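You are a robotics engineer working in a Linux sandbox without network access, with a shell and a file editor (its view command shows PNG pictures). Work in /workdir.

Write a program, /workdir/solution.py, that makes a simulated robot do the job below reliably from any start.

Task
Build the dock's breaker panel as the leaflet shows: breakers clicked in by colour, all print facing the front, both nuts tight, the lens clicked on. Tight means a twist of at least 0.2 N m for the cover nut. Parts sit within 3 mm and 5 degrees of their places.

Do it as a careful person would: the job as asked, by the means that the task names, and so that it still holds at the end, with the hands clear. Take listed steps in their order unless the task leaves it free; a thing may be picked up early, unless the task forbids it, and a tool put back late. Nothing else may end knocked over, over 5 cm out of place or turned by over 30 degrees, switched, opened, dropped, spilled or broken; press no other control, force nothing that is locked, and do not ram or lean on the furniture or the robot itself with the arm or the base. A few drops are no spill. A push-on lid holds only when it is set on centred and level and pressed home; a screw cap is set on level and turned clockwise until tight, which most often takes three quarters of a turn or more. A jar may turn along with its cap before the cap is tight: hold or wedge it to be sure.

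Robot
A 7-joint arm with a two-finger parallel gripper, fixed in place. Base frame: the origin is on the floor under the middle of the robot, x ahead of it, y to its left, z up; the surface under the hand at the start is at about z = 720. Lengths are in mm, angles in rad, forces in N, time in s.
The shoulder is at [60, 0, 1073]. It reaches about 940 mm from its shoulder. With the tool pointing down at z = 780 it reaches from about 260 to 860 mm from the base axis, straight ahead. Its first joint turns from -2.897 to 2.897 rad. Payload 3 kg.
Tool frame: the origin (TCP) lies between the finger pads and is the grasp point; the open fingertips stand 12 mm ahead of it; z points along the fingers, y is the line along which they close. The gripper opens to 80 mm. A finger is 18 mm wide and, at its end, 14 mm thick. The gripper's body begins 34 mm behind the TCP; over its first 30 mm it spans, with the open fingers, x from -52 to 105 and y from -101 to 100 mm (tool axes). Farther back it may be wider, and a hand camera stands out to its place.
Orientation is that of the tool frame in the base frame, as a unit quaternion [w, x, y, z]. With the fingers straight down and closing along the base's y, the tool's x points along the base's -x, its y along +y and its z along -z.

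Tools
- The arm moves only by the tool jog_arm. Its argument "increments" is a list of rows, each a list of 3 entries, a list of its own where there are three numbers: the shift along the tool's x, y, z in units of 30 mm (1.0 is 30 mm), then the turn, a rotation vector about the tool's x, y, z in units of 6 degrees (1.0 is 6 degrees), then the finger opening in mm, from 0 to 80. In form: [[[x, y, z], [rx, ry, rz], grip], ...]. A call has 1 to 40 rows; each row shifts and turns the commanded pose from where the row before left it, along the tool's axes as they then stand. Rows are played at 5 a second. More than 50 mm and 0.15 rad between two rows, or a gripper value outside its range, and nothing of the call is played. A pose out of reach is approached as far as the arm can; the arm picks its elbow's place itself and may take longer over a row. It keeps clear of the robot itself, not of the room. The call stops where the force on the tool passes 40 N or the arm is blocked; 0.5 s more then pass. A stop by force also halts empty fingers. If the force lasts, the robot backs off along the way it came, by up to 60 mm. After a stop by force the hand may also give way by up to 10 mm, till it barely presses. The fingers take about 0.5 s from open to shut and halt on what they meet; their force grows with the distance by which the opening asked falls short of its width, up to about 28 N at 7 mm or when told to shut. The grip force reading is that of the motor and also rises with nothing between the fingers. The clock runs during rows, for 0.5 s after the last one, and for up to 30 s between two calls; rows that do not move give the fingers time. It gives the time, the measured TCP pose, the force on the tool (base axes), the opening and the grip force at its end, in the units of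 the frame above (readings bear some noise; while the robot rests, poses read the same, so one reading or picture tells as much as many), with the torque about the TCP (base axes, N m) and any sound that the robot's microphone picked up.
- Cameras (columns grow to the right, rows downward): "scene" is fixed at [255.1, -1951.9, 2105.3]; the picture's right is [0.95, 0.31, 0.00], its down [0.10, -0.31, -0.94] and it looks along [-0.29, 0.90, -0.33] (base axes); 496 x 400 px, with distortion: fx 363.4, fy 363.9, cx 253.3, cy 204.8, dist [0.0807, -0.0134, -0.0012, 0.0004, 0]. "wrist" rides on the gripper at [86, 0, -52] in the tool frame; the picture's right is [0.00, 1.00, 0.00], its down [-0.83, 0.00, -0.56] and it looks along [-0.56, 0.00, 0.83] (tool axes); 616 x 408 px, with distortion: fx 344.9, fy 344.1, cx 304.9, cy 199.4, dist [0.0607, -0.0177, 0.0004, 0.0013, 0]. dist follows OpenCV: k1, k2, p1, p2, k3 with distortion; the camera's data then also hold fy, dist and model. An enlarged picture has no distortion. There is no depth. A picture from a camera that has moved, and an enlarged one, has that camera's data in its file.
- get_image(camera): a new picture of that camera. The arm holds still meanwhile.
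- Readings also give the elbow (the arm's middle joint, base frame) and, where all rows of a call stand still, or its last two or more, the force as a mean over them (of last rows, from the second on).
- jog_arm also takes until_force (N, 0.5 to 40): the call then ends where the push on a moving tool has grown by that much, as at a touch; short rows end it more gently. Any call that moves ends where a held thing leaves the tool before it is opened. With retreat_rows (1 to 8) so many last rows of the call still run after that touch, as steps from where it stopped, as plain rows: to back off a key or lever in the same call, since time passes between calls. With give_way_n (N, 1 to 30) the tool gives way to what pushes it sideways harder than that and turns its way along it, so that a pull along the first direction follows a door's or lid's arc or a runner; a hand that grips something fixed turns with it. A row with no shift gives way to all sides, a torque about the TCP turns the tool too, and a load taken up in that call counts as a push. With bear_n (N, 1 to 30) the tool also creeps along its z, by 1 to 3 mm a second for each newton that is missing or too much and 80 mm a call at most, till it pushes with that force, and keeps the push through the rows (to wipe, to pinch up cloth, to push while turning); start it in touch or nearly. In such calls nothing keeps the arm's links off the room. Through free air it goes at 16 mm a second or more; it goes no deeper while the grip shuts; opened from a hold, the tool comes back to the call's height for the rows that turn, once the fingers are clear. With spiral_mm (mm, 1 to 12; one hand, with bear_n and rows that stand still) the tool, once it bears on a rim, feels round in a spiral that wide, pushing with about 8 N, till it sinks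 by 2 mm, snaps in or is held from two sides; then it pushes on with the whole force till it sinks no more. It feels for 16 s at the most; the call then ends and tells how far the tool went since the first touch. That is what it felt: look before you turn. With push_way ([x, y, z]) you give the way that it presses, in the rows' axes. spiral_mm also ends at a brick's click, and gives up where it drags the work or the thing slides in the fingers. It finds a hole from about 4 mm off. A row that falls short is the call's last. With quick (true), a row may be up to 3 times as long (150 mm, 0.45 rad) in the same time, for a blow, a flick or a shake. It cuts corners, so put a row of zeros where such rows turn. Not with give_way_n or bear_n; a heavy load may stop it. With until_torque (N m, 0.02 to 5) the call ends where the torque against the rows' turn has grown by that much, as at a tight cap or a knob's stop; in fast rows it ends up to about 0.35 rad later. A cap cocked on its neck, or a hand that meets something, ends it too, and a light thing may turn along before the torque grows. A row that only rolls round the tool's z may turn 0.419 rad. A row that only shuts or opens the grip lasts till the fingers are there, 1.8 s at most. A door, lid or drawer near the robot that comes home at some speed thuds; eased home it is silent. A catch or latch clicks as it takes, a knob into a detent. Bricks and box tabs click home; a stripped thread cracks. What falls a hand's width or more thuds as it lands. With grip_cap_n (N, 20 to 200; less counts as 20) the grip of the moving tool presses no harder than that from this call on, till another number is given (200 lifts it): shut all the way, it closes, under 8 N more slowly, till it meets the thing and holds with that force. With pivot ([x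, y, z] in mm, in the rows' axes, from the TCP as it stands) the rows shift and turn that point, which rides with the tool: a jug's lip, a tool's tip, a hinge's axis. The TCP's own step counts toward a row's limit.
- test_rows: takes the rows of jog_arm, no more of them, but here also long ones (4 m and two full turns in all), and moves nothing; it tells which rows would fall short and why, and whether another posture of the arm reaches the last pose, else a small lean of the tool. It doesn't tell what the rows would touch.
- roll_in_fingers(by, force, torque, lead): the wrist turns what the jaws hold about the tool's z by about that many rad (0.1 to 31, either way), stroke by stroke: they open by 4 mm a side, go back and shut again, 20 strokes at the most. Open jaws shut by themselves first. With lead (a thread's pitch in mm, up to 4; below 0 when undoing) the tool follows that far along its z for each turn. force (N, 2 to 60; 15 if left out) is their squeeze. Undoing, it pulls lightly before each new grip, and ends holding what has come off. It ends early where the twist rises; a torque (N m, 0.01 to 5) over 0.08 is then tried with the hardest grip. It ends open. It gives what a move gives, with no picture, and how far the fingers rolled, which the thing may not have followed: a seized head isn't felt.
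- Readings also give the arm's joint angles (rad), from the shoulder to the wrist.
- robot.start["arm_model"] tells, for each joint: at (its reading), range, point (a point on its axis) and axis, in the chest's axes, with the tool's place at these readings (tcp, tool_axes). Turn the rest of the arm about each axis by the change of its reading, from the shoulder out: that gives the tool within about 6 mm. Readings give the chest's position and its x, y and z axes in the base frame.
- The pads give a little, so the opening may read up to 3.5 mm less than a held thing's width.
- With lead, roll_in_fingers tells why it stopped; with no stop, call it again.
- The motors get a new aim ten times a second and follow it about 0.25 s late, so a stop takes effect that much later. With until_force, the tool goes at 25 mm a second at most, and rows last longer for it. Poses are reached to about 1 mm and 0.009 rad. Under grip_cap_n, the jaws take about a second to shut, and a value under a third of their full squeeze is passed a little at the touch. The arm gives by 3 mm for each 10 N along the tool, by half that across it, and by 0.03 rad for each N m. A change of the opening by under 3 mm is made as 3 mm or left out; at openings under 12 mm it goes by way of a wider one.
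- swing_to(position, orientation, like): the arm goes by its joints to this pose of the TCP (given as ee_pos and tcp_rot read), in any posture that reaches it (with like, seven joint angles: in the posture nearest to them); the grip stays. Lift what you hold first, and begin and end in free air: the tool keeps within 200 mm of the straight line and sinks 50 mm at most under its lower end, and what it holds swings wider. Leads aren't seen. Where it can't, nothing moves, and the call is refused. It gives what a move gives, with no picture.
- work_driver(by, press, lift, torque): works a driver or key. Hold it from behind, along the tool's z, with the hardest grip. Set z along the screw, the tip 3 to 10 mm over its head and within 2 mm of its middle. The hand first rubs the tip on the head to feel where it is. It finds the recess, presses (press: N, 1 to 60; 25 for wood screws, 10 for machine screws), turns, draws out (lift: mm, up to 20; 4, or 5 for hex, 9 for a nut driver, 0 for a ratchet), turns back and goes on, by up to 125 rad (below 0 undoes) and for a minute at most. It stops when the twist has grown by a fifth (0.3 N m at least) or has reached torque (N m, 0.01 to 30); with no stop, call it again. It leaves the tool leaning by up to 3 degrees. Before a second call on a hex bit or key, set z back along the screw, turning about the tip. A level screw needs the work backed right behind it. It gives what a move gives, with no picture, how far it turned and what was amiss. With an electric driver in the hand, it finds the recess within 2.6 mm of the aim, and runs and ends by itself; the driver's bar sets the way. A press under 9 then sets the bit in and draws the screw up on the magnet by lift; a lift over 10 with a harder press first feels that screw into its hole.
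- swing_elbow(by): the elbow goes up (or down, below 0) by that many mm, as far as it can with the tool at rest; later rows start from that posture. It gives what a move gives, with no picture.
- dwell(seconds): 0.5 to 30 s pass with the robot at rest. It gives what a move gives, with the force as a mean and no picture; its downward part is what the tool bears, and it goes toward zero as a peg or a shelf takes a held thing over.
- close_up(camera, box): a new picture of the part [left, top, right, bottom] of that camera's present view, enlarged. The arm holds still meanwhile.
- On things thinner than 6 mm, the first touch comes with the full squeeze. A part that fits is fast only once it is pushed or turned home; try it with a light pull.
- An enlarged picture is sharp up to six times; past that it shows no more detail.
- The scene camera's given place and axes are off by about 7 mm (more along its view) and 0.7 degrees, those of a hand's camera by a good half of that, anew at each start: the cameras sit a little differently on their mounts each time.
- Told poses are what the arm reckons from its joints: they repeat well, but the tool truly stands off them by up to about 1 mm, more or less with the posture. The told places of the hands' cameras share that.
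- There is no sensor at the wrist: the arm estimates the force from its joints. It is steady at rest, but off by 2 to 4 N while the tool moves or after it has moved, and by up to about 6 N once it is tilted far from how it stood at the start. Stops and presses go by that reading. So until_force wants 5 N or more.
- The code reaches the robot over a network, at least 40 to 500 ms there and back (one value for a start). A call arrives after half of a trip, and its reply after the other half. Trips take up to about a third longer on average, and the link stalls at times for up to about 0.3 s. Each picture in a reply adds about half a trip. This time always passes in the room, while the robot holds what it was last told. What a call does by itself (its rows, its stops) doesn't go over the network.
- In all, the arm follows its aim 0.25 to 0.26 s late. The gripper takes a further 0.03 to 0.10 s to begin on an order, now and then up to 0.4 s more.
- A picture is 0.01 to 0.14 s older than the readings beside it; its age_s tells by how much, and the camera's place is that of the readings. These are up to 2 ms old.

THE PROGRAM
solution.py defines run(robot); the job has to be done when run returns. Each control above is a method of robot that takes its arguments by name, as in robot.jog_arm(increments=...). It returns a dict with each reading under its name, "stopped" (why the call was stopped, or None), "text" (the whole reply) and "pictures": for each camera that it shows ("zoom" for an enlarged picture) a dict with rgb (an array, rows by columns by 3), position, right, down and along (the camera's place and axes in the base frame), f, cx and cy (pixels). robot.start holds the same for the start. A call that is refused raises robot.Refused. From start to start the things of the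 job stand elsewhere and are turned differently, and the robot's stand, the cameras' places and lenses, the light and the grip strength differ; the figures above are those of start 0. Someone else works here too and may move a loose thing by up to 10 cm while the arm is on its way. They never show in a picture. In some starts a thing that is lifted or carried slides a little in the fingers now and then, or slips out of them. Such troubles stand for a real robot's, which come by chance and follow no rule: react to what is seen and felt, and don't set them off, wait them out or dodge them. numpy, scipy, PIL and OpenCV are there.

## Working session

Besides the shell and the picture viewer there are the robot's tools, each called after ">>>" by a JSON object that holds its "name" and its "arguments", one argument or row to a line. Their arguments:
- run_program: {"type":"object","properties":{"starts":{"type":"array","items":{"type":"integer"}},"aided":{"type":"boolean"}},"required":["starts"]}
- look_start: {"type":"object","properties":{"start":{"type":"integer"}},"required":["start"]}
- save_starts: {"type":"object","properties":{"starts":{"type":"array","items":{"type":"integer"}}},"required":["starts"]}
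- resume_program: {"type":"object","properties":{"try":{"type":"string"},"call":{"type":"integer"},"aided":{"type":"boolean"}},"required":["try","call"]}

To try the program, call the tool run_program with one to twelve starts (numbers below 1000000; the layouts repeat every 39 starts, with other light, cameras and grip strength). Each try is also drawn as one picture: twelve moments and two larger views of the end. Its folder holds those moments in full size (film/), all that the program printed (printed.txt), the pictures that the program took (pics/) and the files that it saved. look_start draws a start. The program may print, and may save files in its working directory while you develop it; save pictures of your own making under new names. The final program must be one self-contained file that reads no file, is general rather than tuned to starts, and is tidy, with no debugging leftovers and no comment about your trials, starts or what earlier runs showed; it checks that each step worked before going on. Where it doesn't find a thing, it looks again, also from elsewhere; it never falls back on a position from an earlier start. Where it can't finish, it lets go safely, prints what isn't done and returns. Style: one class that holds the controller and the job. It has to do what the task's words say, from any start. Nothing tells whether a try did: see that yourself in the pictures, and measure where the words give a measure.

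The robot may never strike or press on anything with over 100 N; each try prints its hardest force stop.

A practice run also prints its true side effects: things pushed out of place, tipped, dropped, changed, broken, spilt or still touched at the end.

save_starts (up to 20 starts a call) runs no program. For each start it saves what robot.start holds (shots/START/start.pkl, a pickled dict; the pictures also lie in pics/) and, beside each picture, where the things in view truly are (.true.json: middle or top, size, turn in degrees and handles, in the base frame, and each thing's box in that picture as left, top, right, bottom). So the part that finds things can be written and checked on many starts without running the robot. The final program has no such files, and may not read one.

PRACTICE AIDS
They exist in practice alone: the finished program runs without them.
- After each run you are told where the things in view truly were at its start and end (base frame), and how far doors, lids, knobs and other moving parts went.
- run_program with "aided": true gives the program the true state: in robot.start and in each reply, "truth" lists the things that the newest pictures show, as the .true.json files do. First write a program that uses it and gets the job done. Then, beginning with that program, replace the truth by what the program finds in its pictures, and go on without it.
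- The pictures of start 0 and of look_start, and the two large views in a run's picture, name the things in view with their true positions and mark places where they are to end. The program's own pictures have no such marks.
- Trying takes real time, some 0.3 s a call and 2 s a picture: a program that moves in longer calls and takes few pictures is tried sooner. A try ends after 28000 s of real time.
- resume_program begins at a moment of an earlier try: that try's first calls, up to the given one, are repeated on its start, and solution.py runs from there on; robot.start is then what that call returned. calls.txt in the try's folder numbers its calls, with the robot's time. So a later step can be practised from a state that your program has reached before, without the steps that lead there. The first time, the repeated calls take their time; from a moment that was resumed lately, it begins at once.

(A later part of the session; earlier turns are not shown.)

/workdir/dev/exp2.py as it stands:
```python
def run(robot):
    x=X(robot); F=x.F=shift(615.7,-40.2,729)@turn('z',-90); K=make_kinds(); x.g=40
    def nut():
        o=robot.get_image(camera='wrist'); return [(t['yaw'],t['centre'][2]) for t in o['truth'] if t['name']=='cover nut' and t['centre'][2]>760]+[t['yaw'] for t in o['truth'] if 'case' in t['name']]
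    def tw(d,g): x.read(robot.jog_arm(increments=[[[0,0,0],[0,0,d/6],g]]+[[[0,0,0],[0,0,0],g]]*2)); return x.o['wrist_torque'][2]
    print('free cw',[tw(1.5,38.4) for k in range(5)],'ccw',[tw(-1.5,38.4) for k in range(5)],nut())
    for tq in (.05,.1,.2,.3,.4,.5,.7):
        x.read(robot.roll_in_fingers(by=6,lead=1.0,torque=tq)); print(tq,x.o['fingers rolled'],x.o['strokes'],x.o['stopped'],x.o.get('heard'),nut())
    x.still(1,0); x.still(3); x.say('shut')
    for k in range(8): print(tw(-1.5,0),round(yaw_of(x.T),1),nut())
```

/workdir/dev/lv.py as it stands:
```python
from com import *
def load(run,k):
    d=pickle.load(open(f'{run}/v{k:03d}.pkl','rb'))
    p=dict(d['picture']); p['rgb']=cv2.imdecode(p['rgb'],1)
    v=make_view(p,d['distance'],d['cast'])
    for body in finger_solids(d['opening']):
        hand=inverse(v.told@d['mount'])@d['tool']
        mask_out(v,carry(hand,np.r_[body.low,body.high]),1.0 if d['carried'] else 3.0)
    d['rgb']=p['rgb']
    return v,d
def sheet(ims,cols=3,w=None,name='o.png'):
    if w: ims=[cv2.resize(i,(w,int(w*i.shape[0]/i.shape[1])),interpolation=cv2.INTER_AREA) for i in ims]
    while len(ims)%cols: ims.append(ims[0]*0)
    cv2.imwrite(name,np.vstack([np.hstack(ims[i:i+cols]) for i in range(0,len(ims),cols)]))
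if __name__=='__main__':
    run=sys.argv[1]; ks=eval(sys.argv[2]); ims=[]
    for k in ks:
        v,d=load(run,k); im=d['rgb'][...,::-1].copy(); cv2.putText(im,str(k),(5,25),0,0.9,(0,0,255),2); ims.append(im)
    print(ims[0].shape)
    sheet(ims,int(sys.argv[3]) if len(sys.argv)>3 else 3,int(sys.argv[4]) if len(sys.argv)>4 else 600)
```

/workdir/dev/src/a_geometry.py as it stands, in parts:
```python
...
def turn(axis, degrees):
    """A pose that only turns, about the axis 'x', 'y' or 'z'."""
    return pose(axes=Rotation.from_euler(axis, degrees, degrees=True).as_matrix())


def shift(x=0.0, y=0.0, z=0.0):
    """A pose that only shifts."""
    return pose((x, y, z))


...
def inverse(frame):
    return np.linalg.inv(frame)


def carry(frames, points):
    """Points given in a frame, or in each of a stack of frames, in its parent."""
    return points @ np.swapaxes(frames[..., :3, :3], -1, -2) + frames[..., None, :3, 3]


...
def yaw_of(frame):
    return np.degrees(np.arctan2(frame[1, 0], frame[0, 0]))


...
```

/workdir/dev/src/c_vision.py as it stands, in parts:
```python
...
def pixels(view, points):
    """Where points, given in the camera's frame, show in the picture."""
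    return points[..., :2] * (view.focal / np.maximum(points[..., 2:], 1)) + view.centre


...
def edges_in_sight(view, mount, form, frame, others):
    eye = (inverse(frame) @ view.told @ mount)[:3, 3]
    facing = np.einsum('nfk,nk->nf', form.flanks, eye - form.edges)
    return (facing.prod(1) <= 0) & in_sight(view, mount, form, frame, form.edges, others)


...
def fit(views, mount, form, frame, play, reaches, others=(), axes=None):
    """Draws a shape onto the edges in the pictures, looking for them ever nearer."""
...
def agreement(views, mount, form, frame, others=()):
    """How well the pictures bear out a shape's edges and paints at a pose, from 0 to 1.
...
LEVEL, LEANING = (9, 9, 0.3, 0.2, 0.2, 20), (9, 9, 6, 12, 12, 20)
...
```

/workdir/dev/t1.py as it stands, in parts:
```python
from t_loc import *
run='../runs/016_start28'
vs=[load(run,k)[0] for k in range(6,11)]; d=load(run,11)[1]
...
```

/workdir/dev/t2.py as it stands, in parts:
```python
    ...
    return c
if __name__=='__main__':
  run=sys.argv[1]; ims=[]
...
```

>>> {"name": "run_program", "arguments": {
  "starts": [40,41,54,60,61,62,68,69]
}}

```text
start 40: the program ran to its end; ended at 997 s after 414 calls; force stops 0; side effects: none; picture: runs/018_start40/film.png
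truly, at the start (base frame, mm): neutral bar middle [488.0, 665.0, 737.0], turned -45.0 degrees; ground bar middle [596.0, 555.0, 737.0], turned 40.0 degrees; panel cover middle [880.0, 215.0, 752.0], turned -45.0 degrees; double breaker middle [417.0, 646.0, 753.0], turned -5.0 degrees; surge module middle [597.0, 201.0, 732.0], turned -132.0 degrees; red breaker middle [355.0, 560.0, 753.0], turned -45.0 degrees; yellow breaker middle [475.0, 571.0, 753.0], turned -45.0 degrees; blue breaker middle [405.0, 510.0, 753.0], turned -45.0 degrees; green breaker middle [520.0, 527.0, 753.0], turned -45.0 degrees; cover nut middle [839.0, 75.0, 737.0], turned -45.0 degrees
truly, at the end (base frame, mm): panel cover middle [641.0, 370.0, 778.0], turned -45.0 degrees; double breaker middle [596.0, 416.0, 758.0], turned -45.0 degrees; surge module middle [623.0, 389.0, 755.0], turned -44.0 degrees; red breaker middle [641.0, 371.0, 758.0], turned -45.0 degrees; yellow breaker middle [659.0, 353.0, 758.0], turned -45.0 degrees; blue breaker middle [677.0, 335.0, 758.0], turned -45.0 degrees; green breaker middle [695.0, 317.0, 758.0], turned -45.0 degrees; cover nut middle [528.0, 404.0, 776.0], turned -139.0 degrees; cover nut middle [790.0, 125.0, 737.0], turned -45.0 degrees; lamp lens middle [741.0, 175.0, 737.0], turned -45.0 degrees; dock panel case middle [641.0, 371.0, 756.0], turned -45.0 degrees; dock panel parts board middle [669.0, 385.0, 729.0], turned -45.0 degrees; dock panel leaflet middle [730.0, 699.0, 853.0], turned -42.0 degrees
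truly, parts that move: moth block drawer slides from 0 (shut) to 270 (open) mm: 0 at the start, 0 to 0 on the way, 0 at the end
Stopped: the front nut does not get tight. Not done: front nut, back nut, lens.

start 41: the program ran to its end; ended at 685 s after 418 calls; force stops 1, the hardest at 41 N; side effects: none; picture: runs/018_start41/film.png
truly, at the start (base frame, mm): neutral bar middle [320.0, 732.0, 737.0], turned -132.0 degrees; ground bar middle [541.0, 678.0, 737.0], turned -166.0 degrees; panel cover middle [810.0, 286.0, 752.0], turned -45.0 degrees; double breaker middle [350.0, 696.0, 753.0], turned -45.0 degrees; surge module middle [329.0, 459.0, 732.0], turned -150.0 degrees; red breaker middle [278.0, 618.0, 741.0], turned -104.0 degrees; yellow breaker middle [405.0, 642.0, 753.0], turned -45.0 degrees; blue breaker middle [334.0, 581.0, 753.0], turned -45.0 degrees; green breaker middle [459.0, 584.0, 741.0], turned 56.0 degrees; cover nut middle [744.0, 151.0, 737.0], turned -110.0 degrees; cover nut middle [719.0, 196.0, 737.0], turned -45.0 degrees; lamp lens middle [670.0, 245.0, 737.0], turned -45.0 degrees; dock panel case middle [569.0, 442.0, 756.0], turned -45.0 degrees; dock panel parts board middle [598.0, 456.0, 729.0], turned -45.0 degrees
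truly, at the end (base frame, mm): neutral bar middle [609.0, 481.0, 748.0], turned 135.0 degrees; ground bar middle [532.0, 405.0, 748.0], turned 135.0 degrees; panel cover middle [810.0, 287.0, 752.0], turned -45.0 degrees; double breaker middle [525.0, 488.0, 758.0], turned -45.0 degrees; surge module middle [552.0, 461.0, 755.0], turned -44.0 degrees; red breaker middle [570.0, 443.0, 758.0], turned -45.0 degrees; yellow breaker middle [588.0, 425.0, 758.0], turned -45.0 degrees; blue breaker middle [606.0, 407.0, 758.0], turned -45.0 degrees; green breaker middle [624.0, 389.0, 758.0], turned -45.0 degrees; cover nut middle [744.0, 152.0, 737.0], turned -110.0 degrees; cover nut middle [720.0, 196.0, 737.0], turned -45.0 degrees; lamp lens middle [670.0, 246.0, 737.0], turned -45.0 degrees; dock panel case middle [570.0, 443.0, 756.0], turned -45.0 degrees; dock panel parts board middle [598.0, 456.0, 729.0], turned -45.0 degrees; dock panel leaflet middle [650.0, 777.0, 853.0], turned -45.0 degrees; yellow t-shirt middle [946.0, 508.0, 726.0], its own corners (two of the hem, then the upper outer ends) [[741.0, 538.0, 722.0], [976.0, 302.0, 722.0], [980.0, 444.0, 725.0], [886.0, 545.0, 725.0]], the middle of its top edge [876.0, 437.0, 726.0], 52% lying open
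truly, parts that move: soap bar drawer slides from 0 (shut) to 270 (open) mm: 0 at the start, 0 to 0 on the way, 0 at the end
Beginning anew with the surge module: the fingers missed it.
Beginning anew with the red breaker: things are not where they were.
Beginning anew with the red breaker: things are not where they were.
Beginning anew with the red breaker: things are not where they were.
Beginning anew with the neutral bar: it is not in its seat.
Stopped: no grasp reaches the neutral bar. Not done: neutral bar, cover, front nut, back nut, lens.

start 54: the program ran to its end; ended at 522 s after 264 calls; force stops 0; side effects: none; picture: runs/018_start54/film.png
truly, at the start (base frame, mm): neutral bar middle [503.0, 668.0, 737.0], turned 148.0 degrees; ground bar middle [638.0, 588.0, 737.0], turned 91.0 degrees; panel cover middle [880.0, 216.0, 752.0], turned -45.0 degrees; double breaker middle [410.0, 610.0, 753.0], turned -115.0 degrees; surge module middle [420.0, 419.0, 739.0], turned -135.0 degrees; red breaker middle [355.0, 560.0, 753.0], turned -45.0 degrees; yellow breaker middle [492.0, 563.0, 741.0], turned -64.0 degrees; blue breaker middle [430.0, 508.0, 741.0], turned 73.0 degrees; green breaker middle [520.0, 527.0, 753.0], turned -45.0 degrees; cover nut middle [839.0, 76.0, 737.0], turned -45.0 degrees; cover nut middle [790.0, 125.0, 737.0], turned -45.0 degrees; lamp lens middle [740.0, 175.0, 737.0], turned -45.0 degrees; dock panel case middle [640.0, 371.0, 756.0], turned -45.0 degrees; dock panel parts board middle [668.0, 385.0, 729.0], turned -45.0 degrees
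truly, at the end (base frame, mm): neutral bar middle [504.0, 668.0, 737.0], turned 148.0 degrees; ground bar middle [638.0, 588.0, 737.0], turned 91.0 degrees; panel cover middle [880.0, 216.0, 752.0], turned -45.0 degrees; double breaker middle [595.0, 416.0, 758.0], turned -45.0 degrees; surge module middle [630.0, 135.0, 741.0], turned -105.0 degrees; red breaker middle [355.0, 560.0, 753.0], turned -45.0 degrees; yellow breaker middle [492.0, 563.0, 741.0], turned -61.0 degrees; blue breaker middle [430.0, 508.0, 741.0], turned 70.0 degrees; green breaker middle [520.0, 527.0, 753.0], turned -45.0 degrees; cover nut middle [790.0, 125.0, 737.0], turned -45.0 degrees; lamp lens middle [740.0, 175.0, 737.0], turned -45.0 degrees; dock panel case middle [640.0, 371.0, 756.0], turned -45.0 degrees; dock panel parts board middle [668.0, 385.0, 729.0], turned -45.0 degrees
truly, parts that move: moth block drawer slides from 0 (shut) to 270 (open) mm: 0 at the start, 0 to 0 on the way, 0 at the end
Beginning anew with the main breaker: things are not where they were.
Beginning anew with the main breaker: things are not where they were.
Beginning anew with the surge module: it slipped out of the fingers.
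Beginning anew with the surge module: things are not where they were.
Beginning anew with the surge module: things are not where they were.
Beginning anew with the surge module: things are not where they were.
Beginning anew with the surge module: things are not where they were.
Beginning anew with the surge module: things are not where they were.
Beginning anew with the surge module: things are not where they were.
Beginning anew with the surge module: things are not where they were.
Beginning anew with the surge module: things are not where they were.
Beginning anew with the surge module: things are not where they were.
Beginning anew with the surge module: things are not where they were.
Beginning anew with the surge module: things are not where they were.
Beginning anew with the surge module: things are not where they were.
Stopped: the surge module does not go in. Not done: surge module, red breaker, yellow breaker, blue breaker, green breaker, ground bar, neutral bar, cover, front nut, back nut, lens.

start 60: the program ran to its end; ended at 921 s after 480 calls; force stops 0; side effects: none; picture: runs/018_start60/film.png
truly, at the start (base frame, mm): neutral bar middle [299.0, 764.0, 737.0], turned -26.0 degrees; ground bar middle [472.0, 643.0, 737.0], turned -46.0 degrees; panel cover middle [739.0, 286.0, 752.0], turned -45.0 degrees; double breaker middle [267.0, 686.0, 753.0], turned -82.0 degrees; surge module middle [319.0, 490.0, 741.0], turned -78.0 degrees; red breaker middle [214.0, 631.0, 753.0], turned -45.0 degrees; yellow breaker middle [334.0, 654.0, 741.0], turned -36.0 degrees; blue breaker middle [263.0, 581.0, 753.0], turned -45.0 degrees; green breaker middle [378.0, 597.0, 753.0], turned -45.0 degrees; cover nut middle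 [698.0, 146.0, 737.0], turned -45.0 degrees; cover nut middle [648.0, 196.0, 737.0], turned -45.0 degrees; lamp lens middle [606.0, 262.0, 737.0], turned -154.0 degrees
truly, at the end (base frame, mm): neutral bar middle [604.0, 73.0, 726.0], turned 34.0 degrees; ground bar middle [460.0, 404.0, 748.0], turned 135.0 degrees; panel cover middle [739.0, 287.0, 752.0], turned -45.0 degrees; double breaker middle [454.0, 487.0, 758.0], turned -45.0 degrees; surge module middle [481.0, 460.0, 755.0], turned -45.0 degrees; red breaker middle [499.0, 442.0, 758.0], turned -44.0 degrees; yellow breaker middle [517.0, 424.0, 758.0], turned -45.0 degrees; blue breaker middle [535.0, 406.0, 758.0], turned -45.0 degrees; green breaker middle [553.0, 388.0, 758.0], turned -45.0 degrees; cover nut middle [698.0, 147.0, 737.0], turned -45.0 degrees; cover nut middle [649.0, 196.0, 737.0], turned -45.0 degrees; lamp lens middle [606.0, 262.0, 737.0], turned -154.0 degrees; dock panel case middle [499.0, 442.0, 756.0], turned -45.0 degrees; dock panel parts board middle [527.0, 456.0, 729.0], turned -45.0 degrees
truly, parts that move: moth block drawer slides from 0 (shut) to 270 (open) mm: 0 at the start, 0 to 0 on the way, 0 at the end; soap bar drawer slides from 0 (shut) to 270 (open) mm: 0 at the start, 0 to 0 on the way, 0 at the end
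Beginning anew with the surge module: it slipped out of the fingers.
Beginning anew with the green breaker: it slipped out of the fingers.
Beginning anew with the neutral bar: it slipped out of the fingers.
Beginning anew with the neutral bar: it slipped out of the fingers.
Beginning anew with the neutral bar: things are not where they were.
Beginning anew with the neutral bar: it slipped out of the fingers.
Beginning anew with the neutral bar: things are not where they were.
Stopped: no grasp reaches the neutral bar. Not done: neutral bar, cover, front nut, back nut, lens.

start 61: the program ran to its end; ended at 1254 s after 492 calls; force stops 0; side effects: none; picture: runs/018_start61/film.png
truly, at the start (base frame, mm): neutral bar middle [349.0, 749.0, 737.0], turned -18.0 degrees; ground bar middle [537.0, 600.0, 737.0], turned -52.0 degrees; panel cover middle [739.0, 286.0, 752.0], turned -45.0 degrees; double breaker middle [294.0, 687.0, 753.0], turned 20.0 degrees; surge module middle [281.0, 487.0, 739.0], turned -135.0 degrees; yellow breaker middle [334.0, 642.0, 753.0], turned -45.0 degrees; green breaker middle [378.0, 598.0, 753.0], turned -45.0 degrees; cover nut middle [698.0, 146.0, 737.0], turned -45.0 degrees; cover nut middle [648.0, 196.0, 737.0], turned -45.0 degrees; lamp lens middle [599.0, 245.0, 737.0], turned -45.0 degrees
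truly, at the end (base frame, mm): panel cover middle [499.0, 442.0, 778.0], turned -45.0 degrees; double breaker middle [454.0, 487.0, 758.0], turned -45.0 degrees; surge module middle [481.0, 460.0, 755.0], turned -45.0 degrees; red breaker middle [499.0, 442.0, 758.0], turned -45.0 degrees; yellow breaker middle [517.0, 424.0, 758.0], turned -45.0 degrees; blue breaker middle [535.0, 406.0, 758.0], turned -45.0 degrees; green breaker middle [553.0, 388.0, 758.0], turned -45.0 degrees; cover nut middle [612.0, 409.0, 776.0], turned -136.0 degrees; lamp lens middle [468.0, 546.0, 777.0], turned -85.0 degrees; dock panel case middle [499.0, 442.0, 756.0], turned -45.0 degrees; dock panel parts board middle [527.0, 456.0, 729.0], turned -45.0 degrees; dock panel leaflet middle [568.0, 796.0, 853.0], turned -45.0 degrees; yellow t-shirt middle [876.0, 508.0, 726.0], its own corners (two of the hem, then the upper outer ends) [[670.0, 538.0, 722.0], [906.0, 303.0, 722.0], [909.0, 444.0, 725.0], [815.0, 545.0, 725.0]], the middle of its top edge [805.0, 437.0, 726.0], 52% lying open
truly, parts that move: moth block drawer slides from 0 (shut) to 270 (open) mm: 0 at the start, 0 to 0 on the way, 0 at the end; soap bar drawer slides from 0 (shut) to 270 (open) mm: 0 at the start, 0 to 0 on the way, 0 at the end
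Beginning anew with the neutral bar: the fingers met something.
Beginning anew with the neutral bar: the fingers met something.
Beginning anew with the neutral bar: the fingers met something.
Beginning anew with the neutral bar: things are not where they were.
The panel is built.

start 62: the program ran to its end; ended at 1417 s after 493 calls; force stops 0; side effects: none; picture: runs/018_start62/film.png
truly, at the start (base frame, mm): neutral bar middle [386.0, 787.0, 737.0], turned -149.0 degrees; ground bar middle [548.0, 657.0, 737.0], turned -111.0 degrees; panel cover middle [810.0, 286.0, 752.0], turned -45.0 degrees; double breaker middle [350.0, 696.0, 753.0], turned -45.0 degrees; surge module middle [365.0, 509.0, 741.0], turned -99.0 degrees; red breaker middle [284.0, 631.0, 753.0], turned -45.0 degrees; yellow breaker middle [409.0, 650.0, 741.0], turned -8.0 degrees; blue breaker middle [316.0, 580.0, 741.0], turned 126.0 degrees; green breaker middle [449.0, 597.0, 753.0], turned -45.0 degrees
truly, at the end (base frame, mm): panel cover middle [571.0, 442.0, 778.0], turned -45.0 degrees; double breaker middle [525.0, 487.0, 758.0], turned -45.0 degrees; surge module middle [552.0, 460.0, 754.0], turned -45.0 degrees; red breaker middle [570.0, 442.0, 758.0], turned -45.0 degrees; cover nut middle [457.0, 475.0, 776.0], turned -136.0 degrees; lamp lens middle [541.0, 546.0, 777.0], turned -86.0 degrees; dock panel case middle [570.0, 442.0, 756.0], turned -45.0 degrees; dock panel parts board middle [598.0, 456.0, 729.0], turned -45.0 degrees; dock panel leaflet middle [641.0, 793.0, 853.0], turned -45.0 degrees; yellow t-shirt middle [946.0, 508.0, 726.0], its own corners (two of the hem, then the upper outer ends) [[741.0, 538.0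, 722.0], [976.0, 302.0, 722.0], [980.0, 444.0, 725.0], [886.0, 545.0, 725.0]], the middle of its top edge [876.0, 437.0, 726.0], 52% lying open
truly, parts that move: soap bar drawer slides from 0 (shut) to 270 (open) mm: 0 at the start, 0 to 0 on the way, 0 at the end; moth block drawer slides from 0 (shut) to 270 (open) mm: 0 at the start, 0 to 0 on the way, 0 at the end
The panel is built.

start 68: the program ran to its end; ended at 1679 s after 621 calls; force stops 2, the hardest at 50 N; side effects: none; picture: runs/018_start68/film.png
truly, at the start (base frame, mm): neutral bar middle [390.0, 797.0, 737.0], turned -176.0 degrees; ground bar middle [583.0, 602.0, 737.0], turned 169.0 degrees; panel cover middle [774.0, 322.0, 752.0], turned -45.0 degrees; surge module middle [363.0, 572.0, 741.0], turned -40.0 degrees; red breaker middle [244.0, 678.0, 741.0], turned -121.0 degrees; green breaker middle [414.0, 633.0, 753.0], turned -45.0 degrees; cover nut middle [733.0, 182.0, 737.0], turned -45.0 degrees; cover nut middle [684.0, 231.0, 737.0], turned -45.0 degrees; lamp lens middle [634.0, 281.0, 737.0], turned -45.0 degrees; dock panel case middle [534.0, 477.0, 756.0], turned -45.0 degrees; dock panel parts board middle [562.0, 491.0, 729.0], turned -45.0 degrees
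truly, at the end (base frame, mm): panel cover middle [535.0, 478.0, 778.0], turned -45.0 degrees; double breaker middle [490.0, 523.0, 758.0], turned -45.0 degrees; surge module middle [517.0, 496.0, 754.0], turned -45.0 degrees; red breaker middle [534.0, 478.0, 758.0], turned -46.0 degrees; yellow breaker middle [552.0, 460.0, 758.0], turned -45.0 degrees; blue breaker middle [570.0, 442.0, 758.0], turned -45.0 degrees; green breaker middle [588.0, 424.0, 758.0], turned -45.0 degrees; cover nut middle [647.0, 444.0, 776.0], turned -151.0 degrees; cover nut middle [422.0, 512.0, 776.0], turned -139.0 degrees; lamp lens middle [504.0, 582.0, 777.0], turned -81.0 degrees; dock panel case middle [534.0, 478.0, 756.0], turned -45.0 degrees; dock panel parts board middle [563.0, 492.0, 729.0], turned -45.0 degrees; dock panel leaflet middle [618.0, 804.0, 853.0], turned -44.0 degrees; yellow t-shirt middle [911.0, 543.0, 726.0], its own corners (two of the hem, then the upper outer ends) [[706.0, 573.0, 722.0], [941.0, 338.0, 722.0], [944.0, 480.0, 725.0], [851.0, 580.0, 725.0]], the middle of its top edge [840.0, 472.0, 726.0], 52% lying open
truly, parts that move: moth block drawer slides from 0 (shut) to 270 (open) mm: 0 at the start, 0 to 0 on the way, 0 at the end; soap bar drawer slides from 0 (shut) to 270 (open) mm: 0 at the start, 0 to 0 on the way, 0 at the end; backup power button slides from 0 (shut) to 4 (open) mm: -0 at the start, -0 to -0 on the way, -0 at the end
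Beginning anew with the yellow breaker: things are not where they were.
Beginning anew with the yellow breaker: things are not where they were.
Beginning anew with the neutral bar: the fingers missed it.
The panel is built.

start 69: the program ran to its end; ended at 1172 s after 469 calls; force stops 1, the hardest at 40 N; side effects: none; picture: runs/018_start69/film.png
truly, at the start (base frame, mm): neutral bar middle [488.0, 683.0, 737.0], turned -45.0 degrees; ground bar middle [697.0, 510.0, 737.0], turned 175.0 degrees; panel cover middle [880.0, 215.0, 752.0], turned -45.0 degrees; double breaker middle [421.0, 626.0, 753.0], turned -45.0 degrees; surge module middle [454.0, 461.0, 750.0], turned -45.0 degrees; red breaker middle [355.0, 560.0, 753.0], turned -45.0 degrees; yellow breaker middle [475.0, 571.0, 753.0], turned -45.0 degrees; blue breaker middle [425.0, 508.0, 741.0], turned 43.0 degrees; green breaker middle [531.0, 542.0, 741.0], turned -166.0 degrees; cover nut middle [839.0, 75.0, 737.0], turned -45.0 degrees; cover nut middle [790.0, 125.0, 737.0], turned -45.0 degrees; lamp lens middle [728.0, 185.0, 737.0], turned 70.0 degrees; dock panel case middle [640.0, 371.0, 756.0], turned -45.0 degrees; dock panel parts board middle [668.0, 385.0, 729.0], turned -45.0 degrees
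truly, at the end (base frame, mm): panel cover middle [640.0, 372.0, 778.0], turned -45.0 degrees; double breaker middle [595.0, 416.0, 758.0], turned -45.0 degrees; surge module middle [622.0, 389.0, 755.0], turned -45.0 degrees; red breaker middle [640.0, 371.0, 758.0], turned -45.0 degrees; yellow breaker middle [658.0, 353.0, 758.0], turned -45.0 degrees; blue breaker middle [676.0, 336.0, 758.0], turned -45.0 degrees; green breaker middle [694.0, 317.0, 758.0], turned -45.0 degrees; cover nut middle [528.0, 405.0, 776.0], turned -138.0 degrees; cover nut middle [752.0, 338.0, 776.0], turned -19.0 degrees; lamp lens middle [609.0, 476.0, 777.0], turned -29.0 degrees; dock panel case middle [640.0, 371.0, 756.0], turned -45.0 degrees; dock panel parts board middle [669.0, 385.0, 729.0], turned -45.0 degrees; dock panel leaflet middle [708.0, 723.0, 853.0], turned -43.0 degrees; yellow t-shirt middle [1017.0, 437.0, 726.0], its own corners (two of the hem, then the upper outer ends) [[812.0, 467.0, 722.0], [1047.0, 232.0, 722.0], [1051.0, 374.0, 725.0], [957.0, 474.0, 725.0]], the middle of its top edge [946.0, 366.0, 726.0], 52% lying open
truly, parts that move: moth block drawer slides from 0 (shut) to 270 (open) mm: 0 at the start, 0 to 0 on the way, 0 at the end; soap bar drawer slides from 0 (shut) to 270 (open) mm: 0 at the start, 0 to 0 on the way, 0 at the end
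The panel is built.
```

```bash
cd /workdir; f(){ grep -v -e next_move -e "release t" -e "-> is_seated" | cut -c1-165; }; echo "== 40"; sed -n '/install front nut/,$p' runs/018_start40/log.txt | f; echo "== 41"; sed -n '/install neutral/,$p' runs/018_start41/log.txt | f
```

```text
== 40
install front nut t=557 cpu=86
  pick front nut Move(w25 o36 seat=True goal(-102.9 -54.8 39.4 y-0.1 t0.1)) t=557 cpu=87
    v78 locate front nut 0.50 (350.2 -68.1 0.2 y44.9 t0.2) moved 0.6 0
  insert (-224.0 -825.9 -690.5 y44.9 t0.0) t=572 cpu=87
    v79 held 0.65 [-1.03 -0.25  2.53  0.03  0.18 -0.  ]
    v79 case 0.60 (0.7 1.0 0.2 y-0.1 t0.1) True
    v80 held 0.64 [-0.23 -0.07  0.45  0.01 -0.19 -0.  ]
    v80 case 0.66 (0.9 1.1 -0.1 y0.0 t0.1) True
    ! stopped in row 7: touch  (-103.2 -54.9 63.9 y179.6 t179.8) op 24.1  
      over [ 0.07 -0.31  5.84  0.16 -0.04 -0.36]
    v81 held 0.66 [ 0.06  0.07  0.19  0.02 -0.06 -0.  ]
    v81 case 0.67 (0.8 1.0 -0.2 y0.1 t0.1) True
      over [ 0.    0.05  5.84  0.13 -0.09 -0.46]
  is_seated front nut 6.5 t=590 cpu=88
    v82 case 0.58 (0.6 0.6 -0.2 y0.1 t0.1) True
    off seat [-0.12  0.08  5.93  0.12 -0.17  1.63] 0.64
  tighten front nut t=590 cpu=89
    ! the twist at the wrist rose to the torque asked for  (-101.9 -55.7 57.5 y-54.6 t179.9) op 38.4  5.323
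    twist t=784 cpu=89
      -> twist 0.019999999999999962
    ! it turns too hard, or the strokes slip, at about 0.33 N m  (-101.7 -55.4 57.2 y-174.5 t179.5) op 39.1  7.522
    twist t=836 cpu=89
      -> twist 0.13
    ! the twist at the wrist rose to the torque asked for  (-101.7 -55.6 57.2 y-24.0 t179.4) op 39.8  1.484
    twist t=932 cpu=90
      -> twist 0.0
    ! the twist at the wrist rose to the torque asked for  (-102.0 -55.3 56.5 y-25.1 t179.6) op 39.8  7.191
    twist t=982 cpu=90
      -> twist 0.24
    !!! tighten the front nut does not get tight
  !!! install the front nut does not get tight
== 41
install neutral bar t=625 cpu=100
  pick neutral bar Move(w12 o23 seat=True goal(0.2 56.6 11.0 y0.1 t0.0)) t=625 cpu=100
    v86 locate neutral bar 0.68 (-380.7 26.6 4.7 y93.0 t3.8) moved 4.2 3
  insert (-128.5 -677.0 -717.8 y45.1 t0.0) t=638 cpu=101
    v87 held 0.55 [-8.48 -0.33  1.15 -0.03  1.62  0.25]
    v87 case 0.60 (0.1 0.8 -0.2 y0.1 t0.0) True
    v88 held 0.57 [ 0.43  0.1  -0.47 -0.06  0.72 -0.19]
    v88 case 0.53 (-0.1 0.8 -0.1 y0.2 t0.0) True
    ! stopped in row 4: touch  (-7.8 56.3 38.0 y-179.6 t177.5) op 11.1  
      over [ 0.76  0.39  6.86 -0.04 -0.21  0.13]
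    ! stopped in row 5: it sank and bears again, or is held from two sides  (-10.1 56.7 38.0 y-179.9 t177.0) op 11.1 [-0.9, 2.1, -0.2] 
      over [-1.34  0.72  6.92 -0.23 -0.66 -0.12]
    v89 held 0.54 [ 7.73  0.03  2.4   0.01  2.08 -0.25]
    v89 case 0.60 (0.1 0.8 -0.1 y0.2 t0.1) True
    v90 held 0.62 [-0.59  0.05 -0.53  0.02  0.96  0.11]
    v90 case 0.54 (0.1 0.8 0.1 y0.2 t0.1) True
    ! stopped in row 6: touch  (-2.3 55.7 35.2 y-179.9 t174.5) op 11.1  
      over [-0.7  -0.22  1.5  -0.35 -0.13 -0.1 ]
    v91 held 0.64 [ 0.21 -0.19 -0.09  0.02 -0.29  0.24]
    v91 case 0.47 (-0.2 0.6 0.2 y0.2 t0.1) True
      over [-0.57 -0.28  1.45 -0.35 -0.42 -0.3 ]
  is_seated neutral bar 0 t=672 cpu=104
    v92 case 0.59 (0.1 1.1 -0.2 y0.0 t0.1) True
    off seat [-1.33 -0.62  2.05 -0.39 -0.39 -0.1 ] 0.69
  search neutral bar t=672 cpu=104
    inspect neutral bar  (-1.3 55.5 12.7 y-0.1 t0.5) t=672 cpu=104
      v94 locate neutral bar 0.50 (1.2 56.0 12.9 y-0.3 t0.5) moved 2.5 0
      -> inspect True
  !!! install no grasp reaches the neutral bar
```

```bash
cd /workdir; f(){ grep -v -e next_move -e "release t" -e "-> is_seated" | cut -c1-165; }; echo "== 54"; sed -n '/install surge/,$p' runs/018_start54/log.txt | f | head -32; grep -h "doubt" runs/018_*/log.txt | awk '{print $4,$5,$6}' | sort | uniq -c | sort -rn | head -20
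```

```text
== 54
install surge module t=234 cpu=61
  pick surge module Move(w41 o52 seat=False goal(149.5 -156.7 2.9 y91.2 t90.0)) t=234 cpu=64
    v45 locate surge module 0.74 (-208.3 -132.5 7.2 y-93.0 t82.7) moved 0.8 0
  set_down (149.5 -156.7 2.9 y91.2 t90.0) t=255 cpu=65
    ! the held thing left the tool  (122.6 -143.2 83.7 y43.9 t172.4) op 0.0  
    !!! set_down it slipped out of the fingers
  search surge module t=259 cpu=65
    inspect surge module  None t=259 cpu=65
      v47 locate surge module 0.47 (114.4 -146.0 33.1 y2.6 t175.3) 
      -> inspect True
  pick surge module Move(w24 o35 seat=False goal(178.3 -164.5 17.8 y-60.0 t90.0)) t=266 cpu=71
    v48 locate surge module 0.67 (114.5 -145.2 32.1 y3.1 t168.1) moved 1.3 7
    v48 !!! doubt lens 0.25
    v48 !!! doubt case 0.21
    !!! pick things are not where they were
  search case t=282 cpu=72
    inspect case  (0.0 0.3 0.1 y0.0 t0.0) t=282 cpu=72
      v50 locate case 0.62 (-0.2 0.6 -0.4 y-0.0 t0.1) moved 0.6 0
      v50 !!! doubt neutral bar 0.24
      -> inspect True
  search lens t=291 cpu=78
    inspect lens  (210.0 -68.0 -0.3 y3.7 t0.2) t=291 cpu=78
      v52 locate lens 0.66 (210.2 -67.9 -0.0 y3.3 t0.2) moved 0.4 0
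      -> inspect True
  search neutral bar t=301 cpu=79
    inspect neutral bar  (-306.7 112.6 0.5 y-166.9 t0.4) t=301 cpu=79
      v54 locate neutral bar 0.50 (-306.4 112.6 0.6 y-167.0 t0.2) moved 0.3 0
      -> inspect True
  pick surge module Move(w24 o35 seat=False goal(178.3 -164.5 17.8 y-60.0 t90.0)) t=307 cpu=83
    v55 locate surge module 0.61 (114.7 -146.9 35.9 y-177.5 t169.1) moved 4.1 6
    v55 !!! doubt lens 0.24
    v55 !!! doubt case 0.25
      2 neutral bar 0.24
      2 lens 0.24 
      2 back nut 0.17
      1 yellow breaker 0.24
      1 yellow breaker 0.17
      1 neutral bar 0.25
      1 neutral bar 0.23
      1 neutral bar 0.13
      1 lens 0.25 
      1 case 0.25 
      1 case 0.21 
      1 blue breaker 0.24
      1 blue breaker 0.23
      1 blue breaker 0.22
      1 back nut 0.23
      1 back nut 0.22
      1 back nut 0.21
      1 back nut 0.14
```

```bash
cd /workdir; f(){ grep -v -e next_move -e "release t" -e "-> is_seated" | cut -c1-165; }; sed -n '/install surge/,$p' runs/018_start54/log.txt | f | sed -n '33,200p' | grep -v -e search -e inspect | head -24; echo "== 60"; sed -n '/install neutral/,$p' runs/018_start60/log.txt | f | grep -v -e "inspect" -e search; grep -h -A1 "tighten\|twist" runs/018_start{61,62,68,69}/log.txt | grep -e "! " -e "-> twist" | cut -c1-140
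```

```text
    !!! pick things are not where they were
      v57 locate case 0.62 (-0.1 0.6 0.0 y0.0 t0.1) moved 0.4 0
      v57 !!! doubt neutral bar 0.23
      v59 locate lens 0.62 (210.2 -67.8 -0.7 y49.3 t0.1) moved 0.7 14
      v61 locate neutral bar 0.50 (-306.6 112.7 0.7 y-167.1 t0.1) moved 0.3 0
  pick surge module Move(w54 o65 seat=False goal(261.1 -200.0 2.9 y180.0 t90.0)) t=345 cpu=94
    v62 locate surge module 0.54 (113.3 -147.8 33.1 y-173.5 t179.7) moved 3.3 11
    v62 !!! doubt lens 0.24
    !!! pick things are not where they were
      v64 locate lens 0.61 (210.0 -67.8 -0.8 y43.0 t0.2) moved 0.2 6
  pick surge module Move(w24 o35 seat=False goal(178.3 -164.5 17.8 y-60.0 t90.0)) t=365 cpu=101
    v65 locate surge module 0.62 (114.3 -148.3 33.1 y-176.6 t179.5) moved 1.1 3
  set_down (178.3 -164.5 17.8 y-60.0 t90.0) t=383 cpu=101
    v66 held 0.69 [ 0.2  -0.57 -1.45 -0.08 -2.97 -0.18]
  pick surge module Move(w24 o35 seat=False goal(240.0 -200.0 -9.0 y-60.0 t0.0)) t=404 cpu=103
    v67 locate surge module 0.56 (135.0 -191.8 1.8 y116.9 t6.4) moved 54.3 179
    !!! pick things are not where they were
  pick surge module Move(w54 o65 seat=False goal(160.0 -175.0 -9.0 y-150.0 t0.0)) t=414 cpu=105
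    v68 locate surge module 0.60 (178.8 -164.3 17.8 y-60.1 t89.9) moved 54.2 95
    !!! pick things are not where they were
  pick surge module Move(w24 o35 seat=False goal(160.0 -175.0 -9.0 y120.0 t0.0)) t=420 cpu=108
    v69 locate surge module 0.64 (177.6 -164.9 17.8 y-59.7 t89.9) moved 1.4 0
  set_down (160.0 -175.0 -9.0 y120.0 t0.0) t=437 cpu=109
    v70 held 0.71 [-1.3  -0.81 -0.29 -0.07 -1.35 -0.01]
== 60
install neutral bar t=720 cpu=101
  pick neutral bar Move(w12 o35 seat=False goal(-400.0 -175.0 -9.0 y60.0 t0.0)) t=720 cpu=102
    v82 locate neutral bar 0.57 (-369.0 86.7 0.1 y-160.6 t0.2) moved 0.8 1
  set_down (-400.0 -175.0 -9.0 y60.0 t0.0) t=740 cpu=102
    v83 held 0.68 [ 0.69  0.45 -0.68 -0.02  0.44  0.53]
    ! stopped in row 7: touch  (-400.2 -174.8 8.2 y-119.9 t174.3) op 11.2  
  pick neutral bar Move(w12 o23 seat=True goal(-0.2 56.1 10.6 y-0.2 t0.1)) t=758 cpu=103
    v84 locate neutral bar 0.65 (-400.6 -175.2 -8.8 y59.8 t0.4) moved 0.8 0
  insert (-78.6 -624.6 -718.4 y45.1 t0.0) t=772 cpu=104
    ! the held thing left the tool  (-275.1 -54.6 91.2 y-142.7 t179.5) op 0.0  
    !!! insert it slipped out of the fingers
      v86 locate neutral bar 0.53 (-322.7 -45.3 14.2 y38.7 t179.3) 
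  pick neutral bar Move(w12 o23 seat=False goal(400.0 -183.7 41.0 y90.0 t90.0)) t=786 cpu=108
    v87 locate neutral bar 0.59 (-322.8 -45.3 13.9 y38.9 t179.4) moved 0.4 0
    ! stopped in row 3: the held thing left the tool  (-358.7 -74.2 95.8 y38.7 t150.3) op 0.0  
    !!! pick it slipped out of the fingers
      v89 locate neutral bar 0.49 (-324.2 -95.3 5.8 y-147.8 t90.4) 
  pick neutral bar Move(w16 o27 seat=False goal(-407.5 -170.7 -3.0 y60.0 t90.0)) t=815 cpu=115
    v90 locate neutral bar 0.67 (-335.1 -83.5 5.1 y32.3 t87.1) moved 16.1 177
    !!! pick things are not where they were
  pick neutral bar Move(w16 o27 seat=False goal(400.0 -166.3 41.0 y-90.0 t90.0)) t=830 cpu=119
    v91 locate neutral bar 0.62 (-333.3 -82.5 5.4 y32.5 t89.9) moved 2.1 4
  set_down (400.0 -166.3 41.0 y-90.0 t90.0) t=846 cpu=120
    v92 held 0.70 [ 0.06  1.37 -0.83 -0.16  0.52 -0.32]
    ! stopped in row 8: touch  (391.1 -172.9 87.6 y-0.4 t120.7) op 15.0  
  pick neutral bar Move(w12 o23 seat=False goal(400.0 -200.0 -9.0 y90.0 t0.0)) t=863 cpu=121
    v93 locate neutral bar 0.73 (400.6 -165.6 41.9 y179.6 t90.0) moved 0.6 0
  set_down (400.0 -200.0 -9.0 y90.0 t0.0) t=883 cpu=122
    ! the held thing left the tool  (399.7 -200.5 83.0 y-99.3 t144.3) op 0.0  
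    !!! set_down it slipped out of the fingers
      v95 locate neutral bar 0.55 (342.4 -187.9 -3.0 y-100.9 t90.6) 
  pick neutral bar Move(w16 o27 seat=False goal(-400.0 -166.3 -3.0 y-0.0 t90.0)) t=905 cpu=128
    v96 locate neutral bar 0.63 (343.1 -186.0 -3.2 y-100.9 t101.9) moved 2.0 11
    !!! pick things are not where they were
  !!! install no grasp reaches the neutral bar
    ! the twist at the wrist rose to the torque asked for  (-102.6 -55.7 57.4 y-92.8 t179.9) op 38.2  5.603
      -> twist 0.37
    ! the twist at the wrist rose to the torque asked for  (103.5 56.6 57.9 y-57.1 t179.8) op 38.5  10.524
      -> twist 0.4
    ! the twist at the wrist rose to the torque asked for  (-103.1 -55.8 56.8 y-89.2 t179.8) op 39.4  11.153
      -> twist 0.39
    ! the twist at the wrist rose to the torque asked for  (103.2 55.9 56.2 y-129.1 t179.9) op 39.4  2.007
      -> twist 0.27
    ! the twist at the wrist rose to the torque asked for  (-103.6 -54.9 56.9 y-59.3 t179.8) op 39.4  7.069
      -> twist 0.41000000000000003
    ! the twist at the wrist rose to the torque asked for  (102.6 56.0 56.8 y-137.7 t179.4) op 39.4  9.146
      -> twist 0.4
    ! the twist at the wrist rose to the torque asked for  (-103.4 -55.3 57.3 y-54.2 t179.7) op 38.2  10.489
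      -> twist 0.37
    ! the twist at the wrist rose to the torque asked for  (102.6 56.3 56.3 y-44.0 t179.5) op 39.3  4.503
      -> twist 0.37
```

```bash
cd /workdir; grep -n "roll_in\|jog_arm" runs/018_start40/calls.txt | tail -n 32 | cut -c1-200; sed -n '/def twist/,/return/p' dev/exp2.py | head -30; grep -n -i "roll_in" dev/exp*.py | cut -c1-250
```

```text
383:383 845.2 s jog_arm
384:384 846.3 s jog_arm
385:385 847.2 s jog_arm
386:386 848.1 s jog_arm
387:387 908.1 s roll_in_fingers
388:388 908.9 s jog_arm
389:389 932.4 s roll_in_fingers
390:390 933.5 s jog_arm
391:391 934.6 s jog_arm
392:392 935.7 s jog_arm
393:393 936.8 s jog_arm
394:394 937.9 s jog_arm
395:395 939.0 s jog_arm
396:396 940.0 s jog_arm
397:397 941.1 s jog_arm
398:398 942.2 s jog_arm
399:399 943.3 s jog_arm
400:400 944.2 s jog_arm
401:401 982.4 s roll_in_fingers
402:402 983.5 s jog_arm
403:403 984.6 s jog_arm
404:404 985.6 s jog_arm
405:405 986.7 s jog_arm
406:406 987.8 s jog_arm
407:407 988.9 s jog_arm
408:408 990.0 s jog_arm
409:409 991.0 s jog_arm
410:410 992.1 s jog_arm
411:411 993.2 s jog_arm
412:412 994.5 s jog_arm
413:413 995.8 s jog_arm
414:414 996.9 s jog_arm
dev/exp2.py:8:        x.read(robot.roll_in_fingers(by=6,lead=1.0,torque=tq)); print(tq,x.o['fingers rolled'],x.o['strokes'],x.o['stopped'],x.o.get('heard'),nut())
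```

```bash
cd /workdir; f(){ grep -v -e next_move -e "release t" -e "-> is_seated" -e "inspect" -e "search" | cut -c1-150; }; for s in 41 68 69; do echo "== $s"; cat runs/018_start$s/log.txt | f | grep -B3 -A2 -e "passed\|40 N\|blocked\|missed"; done; echo == 61; sed -n '/install neutral/,/install cover/p' runs/018_start61/log.txt | f | head -30
```

```text
== 41
    v37 case 0.69 (0.1 -0.1 -0.0 y0.0 t0.0) True
    ! stopped in row 7: touch  (-63.1 -0.1 53.2 y0.2 t178.9) op 33.5  
      over [-0.07  0.35  1.08  0.21 -0.21 -0.17]
    ! stopped in row 4: the force on the tool passed its limit at 41 N (the readings are from after the stop) snap (-63.6 -0.4 51.9 y0.0 t179.1) op 33
  is_seated main breaker 0 t=167 cpu=53
    v38 case 0.64 (0.1 0.3 0.1 y0.0 t0.0) True
--
    v40 held 0.57 [-3.68  0.23  2.22 -0.26 -0.21  0.17]
  pick surge module Move(w54 o65 seat=False goal(400.0 -200.0 -9.0 y150.0 t0.0)) t=198 cpu=59
    v41 locate surge module 0.66 (-421.8 -186.7 3.1 y-145.5 t88.3) moved 3.2 2
    !!! pick the fingers missed it
      v43 locate surge module 0.60 (-334.5 -198.0 2.7 y148.7 t90.0) moved 88.1 4
  pick surge module Move(w54 o65 seat=False goal(400.0 -200.0 -9.0 y150.0 t0.0)) t=223 cpu=63
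== 68
    ! stopped in row 3: touch  (1.5 0.5 84.4 y179.9 t179.1) op 33.3  
    v57 held 0.72 [-0.54 -0.39  0.59  0.    0.36 -0.1 ]
    v57 case 0.56 (-0.0 0.3 -0.1 y-0.0 t0.0) True
    ! stopped in row 6: the force on the tool passed its limit at 43 N (the readings are from after the stop)  (3.4 3.6 80.1 y179.8 t179.1) op 33.3  
    ! stopped in row 3: touch  (3.5 3.8 80.1 y179.7 t179.1) op 33.3  
    ! stopped in row 5: it sank and bears again, or is held from two sides  (5.7 0.2 51.4 y179.5 t179.2) op 33.3 [-1.0, -3.8, -28.5] 
--
install neutral bar t=705 cpu=102
  pick neutral bar Move(w12 o47 seat=False goal(-400.0 -175.0 -9.0 y-150.0 t0.0)) t=705 cpu=103
    v88 locate neutral bar 0.61 (-326.7 124.5 4.1 y49.1 t5.8) moved 4.0 6
    ! stopped in row 1: the force on the tool passed its limit at 50 N (the readings are from after the stop)  (-330.7 122.4 31.5 y92.0 t151.0) op 19.
    !!! pick the fingers missed it
      v90 locate neutral bar 0.48 (-332.8 127.7 0.7 y79.0 t0.3) moved 7.7 31
  pick neutral bar Move(w12 o23 seat=False goal(-400.0 -175.0 -9.0 y-150.0 t0.0)) t=727 cpu=106
== 69
      over [ 0.55  0.2   5.82  0.09  0.14 -0.16]
    ! stopped in row 5: it sank and bears again, or is held from two sides  (-24.5 1.7 55.2 y-179.9 t178.0) op 33.2 [0.6, 1.0, -1.8] 
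      over [ 0.4   0.33  4.02 -1.21 -0.28  0.37]
    ! stopped in row 4: the force on the tool passed its limit at 40 N (the readings are from after the stop) snap (-24.5 1.6 52.1 y-179.9 t178.0) op 
  is_seated surge module 0 t=206 cpu=56
    v42 case 0.68 (0.0 0.3 -0.2 y-0.0 t0.0) True
== 61
install neutral bar t=416 cpu=74
  pick neutral bar Move(w12 o35 seat=False goal(400.0 -175.0 -9.0 y-0.0 t0.0)) t=416 cpu=75
    v66 locate neutral bar 0.66 (-321.9 109.3 0.8 y-153.2 t10.5) moved 2.3 11
    !!! pick the fingers met something
      v68 locate neutral bar 0.48 (-323.0 111.5 0.6 y-153.2 t0.5) moved 2.5 10
  pick neutral bar Move(w12 o35 seat=False goal(400.0 -175.0 -9.0 y-0.0 t0.0)) t=432 cpu=78
    v69 locate neutral bar 0.66 (-323.6 108.3 -0.5 y-153.9 t10.9) moved 3.4 10
    !!! pick the fingers met something
      v71 locate neutral bar 0.48 (-323.1 111.2 0.7 y-153.2 t0.4) moved 3.2 10
  pick neutral bar Move(w12 o35 seat=False goal(400.0 -175.0 -9.0 y-0.0 t0.0)) t=451 cpu=81
    v72 locate neutral bar 0.67 (-323.5 108.4 -0.6 y-154.0 t10.8) moved 3.2 10
    !!! pick the fingers met something
      v74 locate neutral bar 0.48 (-322.9 111.4 0.8 y-153.2 t0.4) moved 3.4 10
  pick neutral bar Move(w12 o35 seat=False goal(400.0 -175.0 -9.0 y-0.0 t0.0)) t=471 cpu=84
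    v75 locate neutral bar 0.65 (-323.7 108.3 -0.9 y-153.9 t10.8) moved 3.6 10
    !!! pick things are not where they were
  pick neutral bar Move(w12 o47 seat=False goal(400.0 -175.0 -9.0 y-0.0 t0.0)) t=479 cpu=85
    v76 locate neutral bar 0.57 (-322.4 109.7 -0.0 y-153.7 t7.6) moved 2.0 4
  set_down (400.0 -175.0 -9.0 y-0.0 t0.0) t=490 cpu=86
    v77 held 0.60 [ 0.94 -0.13 -0.43  0.12  3.88  0.02]
    ! stopped in row 7: touch  (405.1 -174.2 12.9 y179.9 t163.8) op 11.2  
  pick neutral bar Move(w12 o23 seat=True goal(-0.1 56.5 10.9 y0.0 t0.0)) t=507 cpu=87
    v78 locate neutral bar 0.68 (400.0 -175.2 -8.6 y-179.9 t0.3) moved 2.1 1
  insert (-79.2 -626.0 -718.1 y45.0 t0.0) t=518 cpu=87
    v79 held 0.50 [ 2.62 -0.55 -1.58  0.07  0.9  -0.56]
    v79 case 0.62 (-0.2 1.0 -0.0 y0.0 t0.0) True
    v80 held 0.61 [-1.5   0.76  1.03 -0.17 -1.4   0.4 ]
    v80 case 0.49 (-0.2 1.3 0.1 y0.2 t0.0) True
    ! stopped in row 6: touch  (0.5 55.8 31.6 y180.0 t179.3) op 11.2  
      over [-0.42 -0.39  1.15 -0.28  0.06 -0.03]
```

```bash
cd /workdir/dev; grep -A16 "install red" ../runs/018_start68/log.txt | cut -c1-150 | tail -n 12;  grep -B8 "install red" ../runs/018_start68/log.txt | cut -c1-150; python t2.py ../runs/018_start68 "[56,57]"; cp o.png o2.png; cat > t4.py <<'EOF'
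from t2 import *
def crop(v,d,form,T,S=4,R=110,col=(255,0,255)):
    im=cv2.resize(d['rgb'][...,::-1],None,fx=S,fy=S,interpolation=cv2.INTER_CUBIC); L=inverse(v.told@d['mount'])@T
    m=edges_in_sight(v,d['mount'],form,T,())
    for x,y in np.int32((pixels(v,carry(L,form.edges[m]))+.5)*S): cv2.circle(im,(int(x),int(y)),1,col,-1)
    c=pixels(v,carry(L,form.corners).mean(0))
    return cv2.getRectSubPix(im,(2*R*S,2*R*S),tuple(map(float,c*S)))
if __name__=='__main__':
    ims=[]
    for run,k in (('018_start61',66),('018_start68',88)):
        v,d=load('../runs/'+run,k); n='neutral bar'; T=d['places'][n]
        T=shift(*T[:2,3],729)@turn('z',yaw_of(T)); T,_=fit([v],d['mount'],K[n].shape,T,LEVEL,(2,1.2,.8)); print(agreement([v],d['mount'],K[n].shape,T))
        ims.append(crop(v,d,K[n].shape,T))
    sheet(ims,2)
EOF
python t4.py
```

```text
  set_down (-421.1 -187.2 2.9 y-178.9 t90.0) t=340 cpu=71
    v52 held 0.60 [-1.08 -0.05  0.56  0.01  0.72 -0.02]
    ! stopped in row 8: touch  (-406.0 -177.9 9.5 y-150.2 t179.3) op 54.1  
    release t=349 cpu=71
  next_move red breaker t=355 cpu=71
    -> next_move Move(w54 o65 seat=False goal(-400.0 -200.0 -9.0 y30.0 t0.0))
  pick red breaker Move(w54 o65 seat=False goal(-400.0 -200.0 -9.0 y30.0 t0.0)) t=355 cpu=73
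    v53 locate red breaker 0.66 (-423.3 -188.2 3.5 y16.6 t90.3) moved 2.4 0
  set_down (-400.0 -200.0 -9.0 y30.0 t0.0) t=372 cpu=74
    v54 held 0.77 [-0.32  0.13 -0.12 -0.07 -0.44  0.09]
    ! stopped in row 7: touch  (-393.5 -196.1 19.9 y-149.8 t119.5) op 53.4  
    release t=383 cpu=74
      over [ 1.02  0.27  8.19  0.12 -0.53 -0.08]
      over [ 1.54 -0.25  4.2   1.21 -0.81 -0.64]
    !  snap (-24.0 -0.9 53.1 y-180.0 t176.2) op 33.0  
  release t=318 cpu=66
  is_seated surge module 0 t=322 cpu=66
    v50 case 0.65 (-0.3 0.6 0.2 y-0.0 t0.0) True
    -> is_seated False
    off seat [ 2.23 -0.02  1.65  0.96 -0.97  0.28] 0.67
install red breaker t=322 cpu=66
56 {0: (8, 0.86), 1: (187, 0.68), 2: (20, 0.85)}
56 {'red': (91, 0.84), 'dark': (32, 0.87)}
57 {0: (8, 0.81), 1: (170, 0.76), 2: (20, 0.81)}
57 {'red': (92, 0.84), 'dark': (33, 0.83)}
0.558492890389184
0.5451769155304688
```

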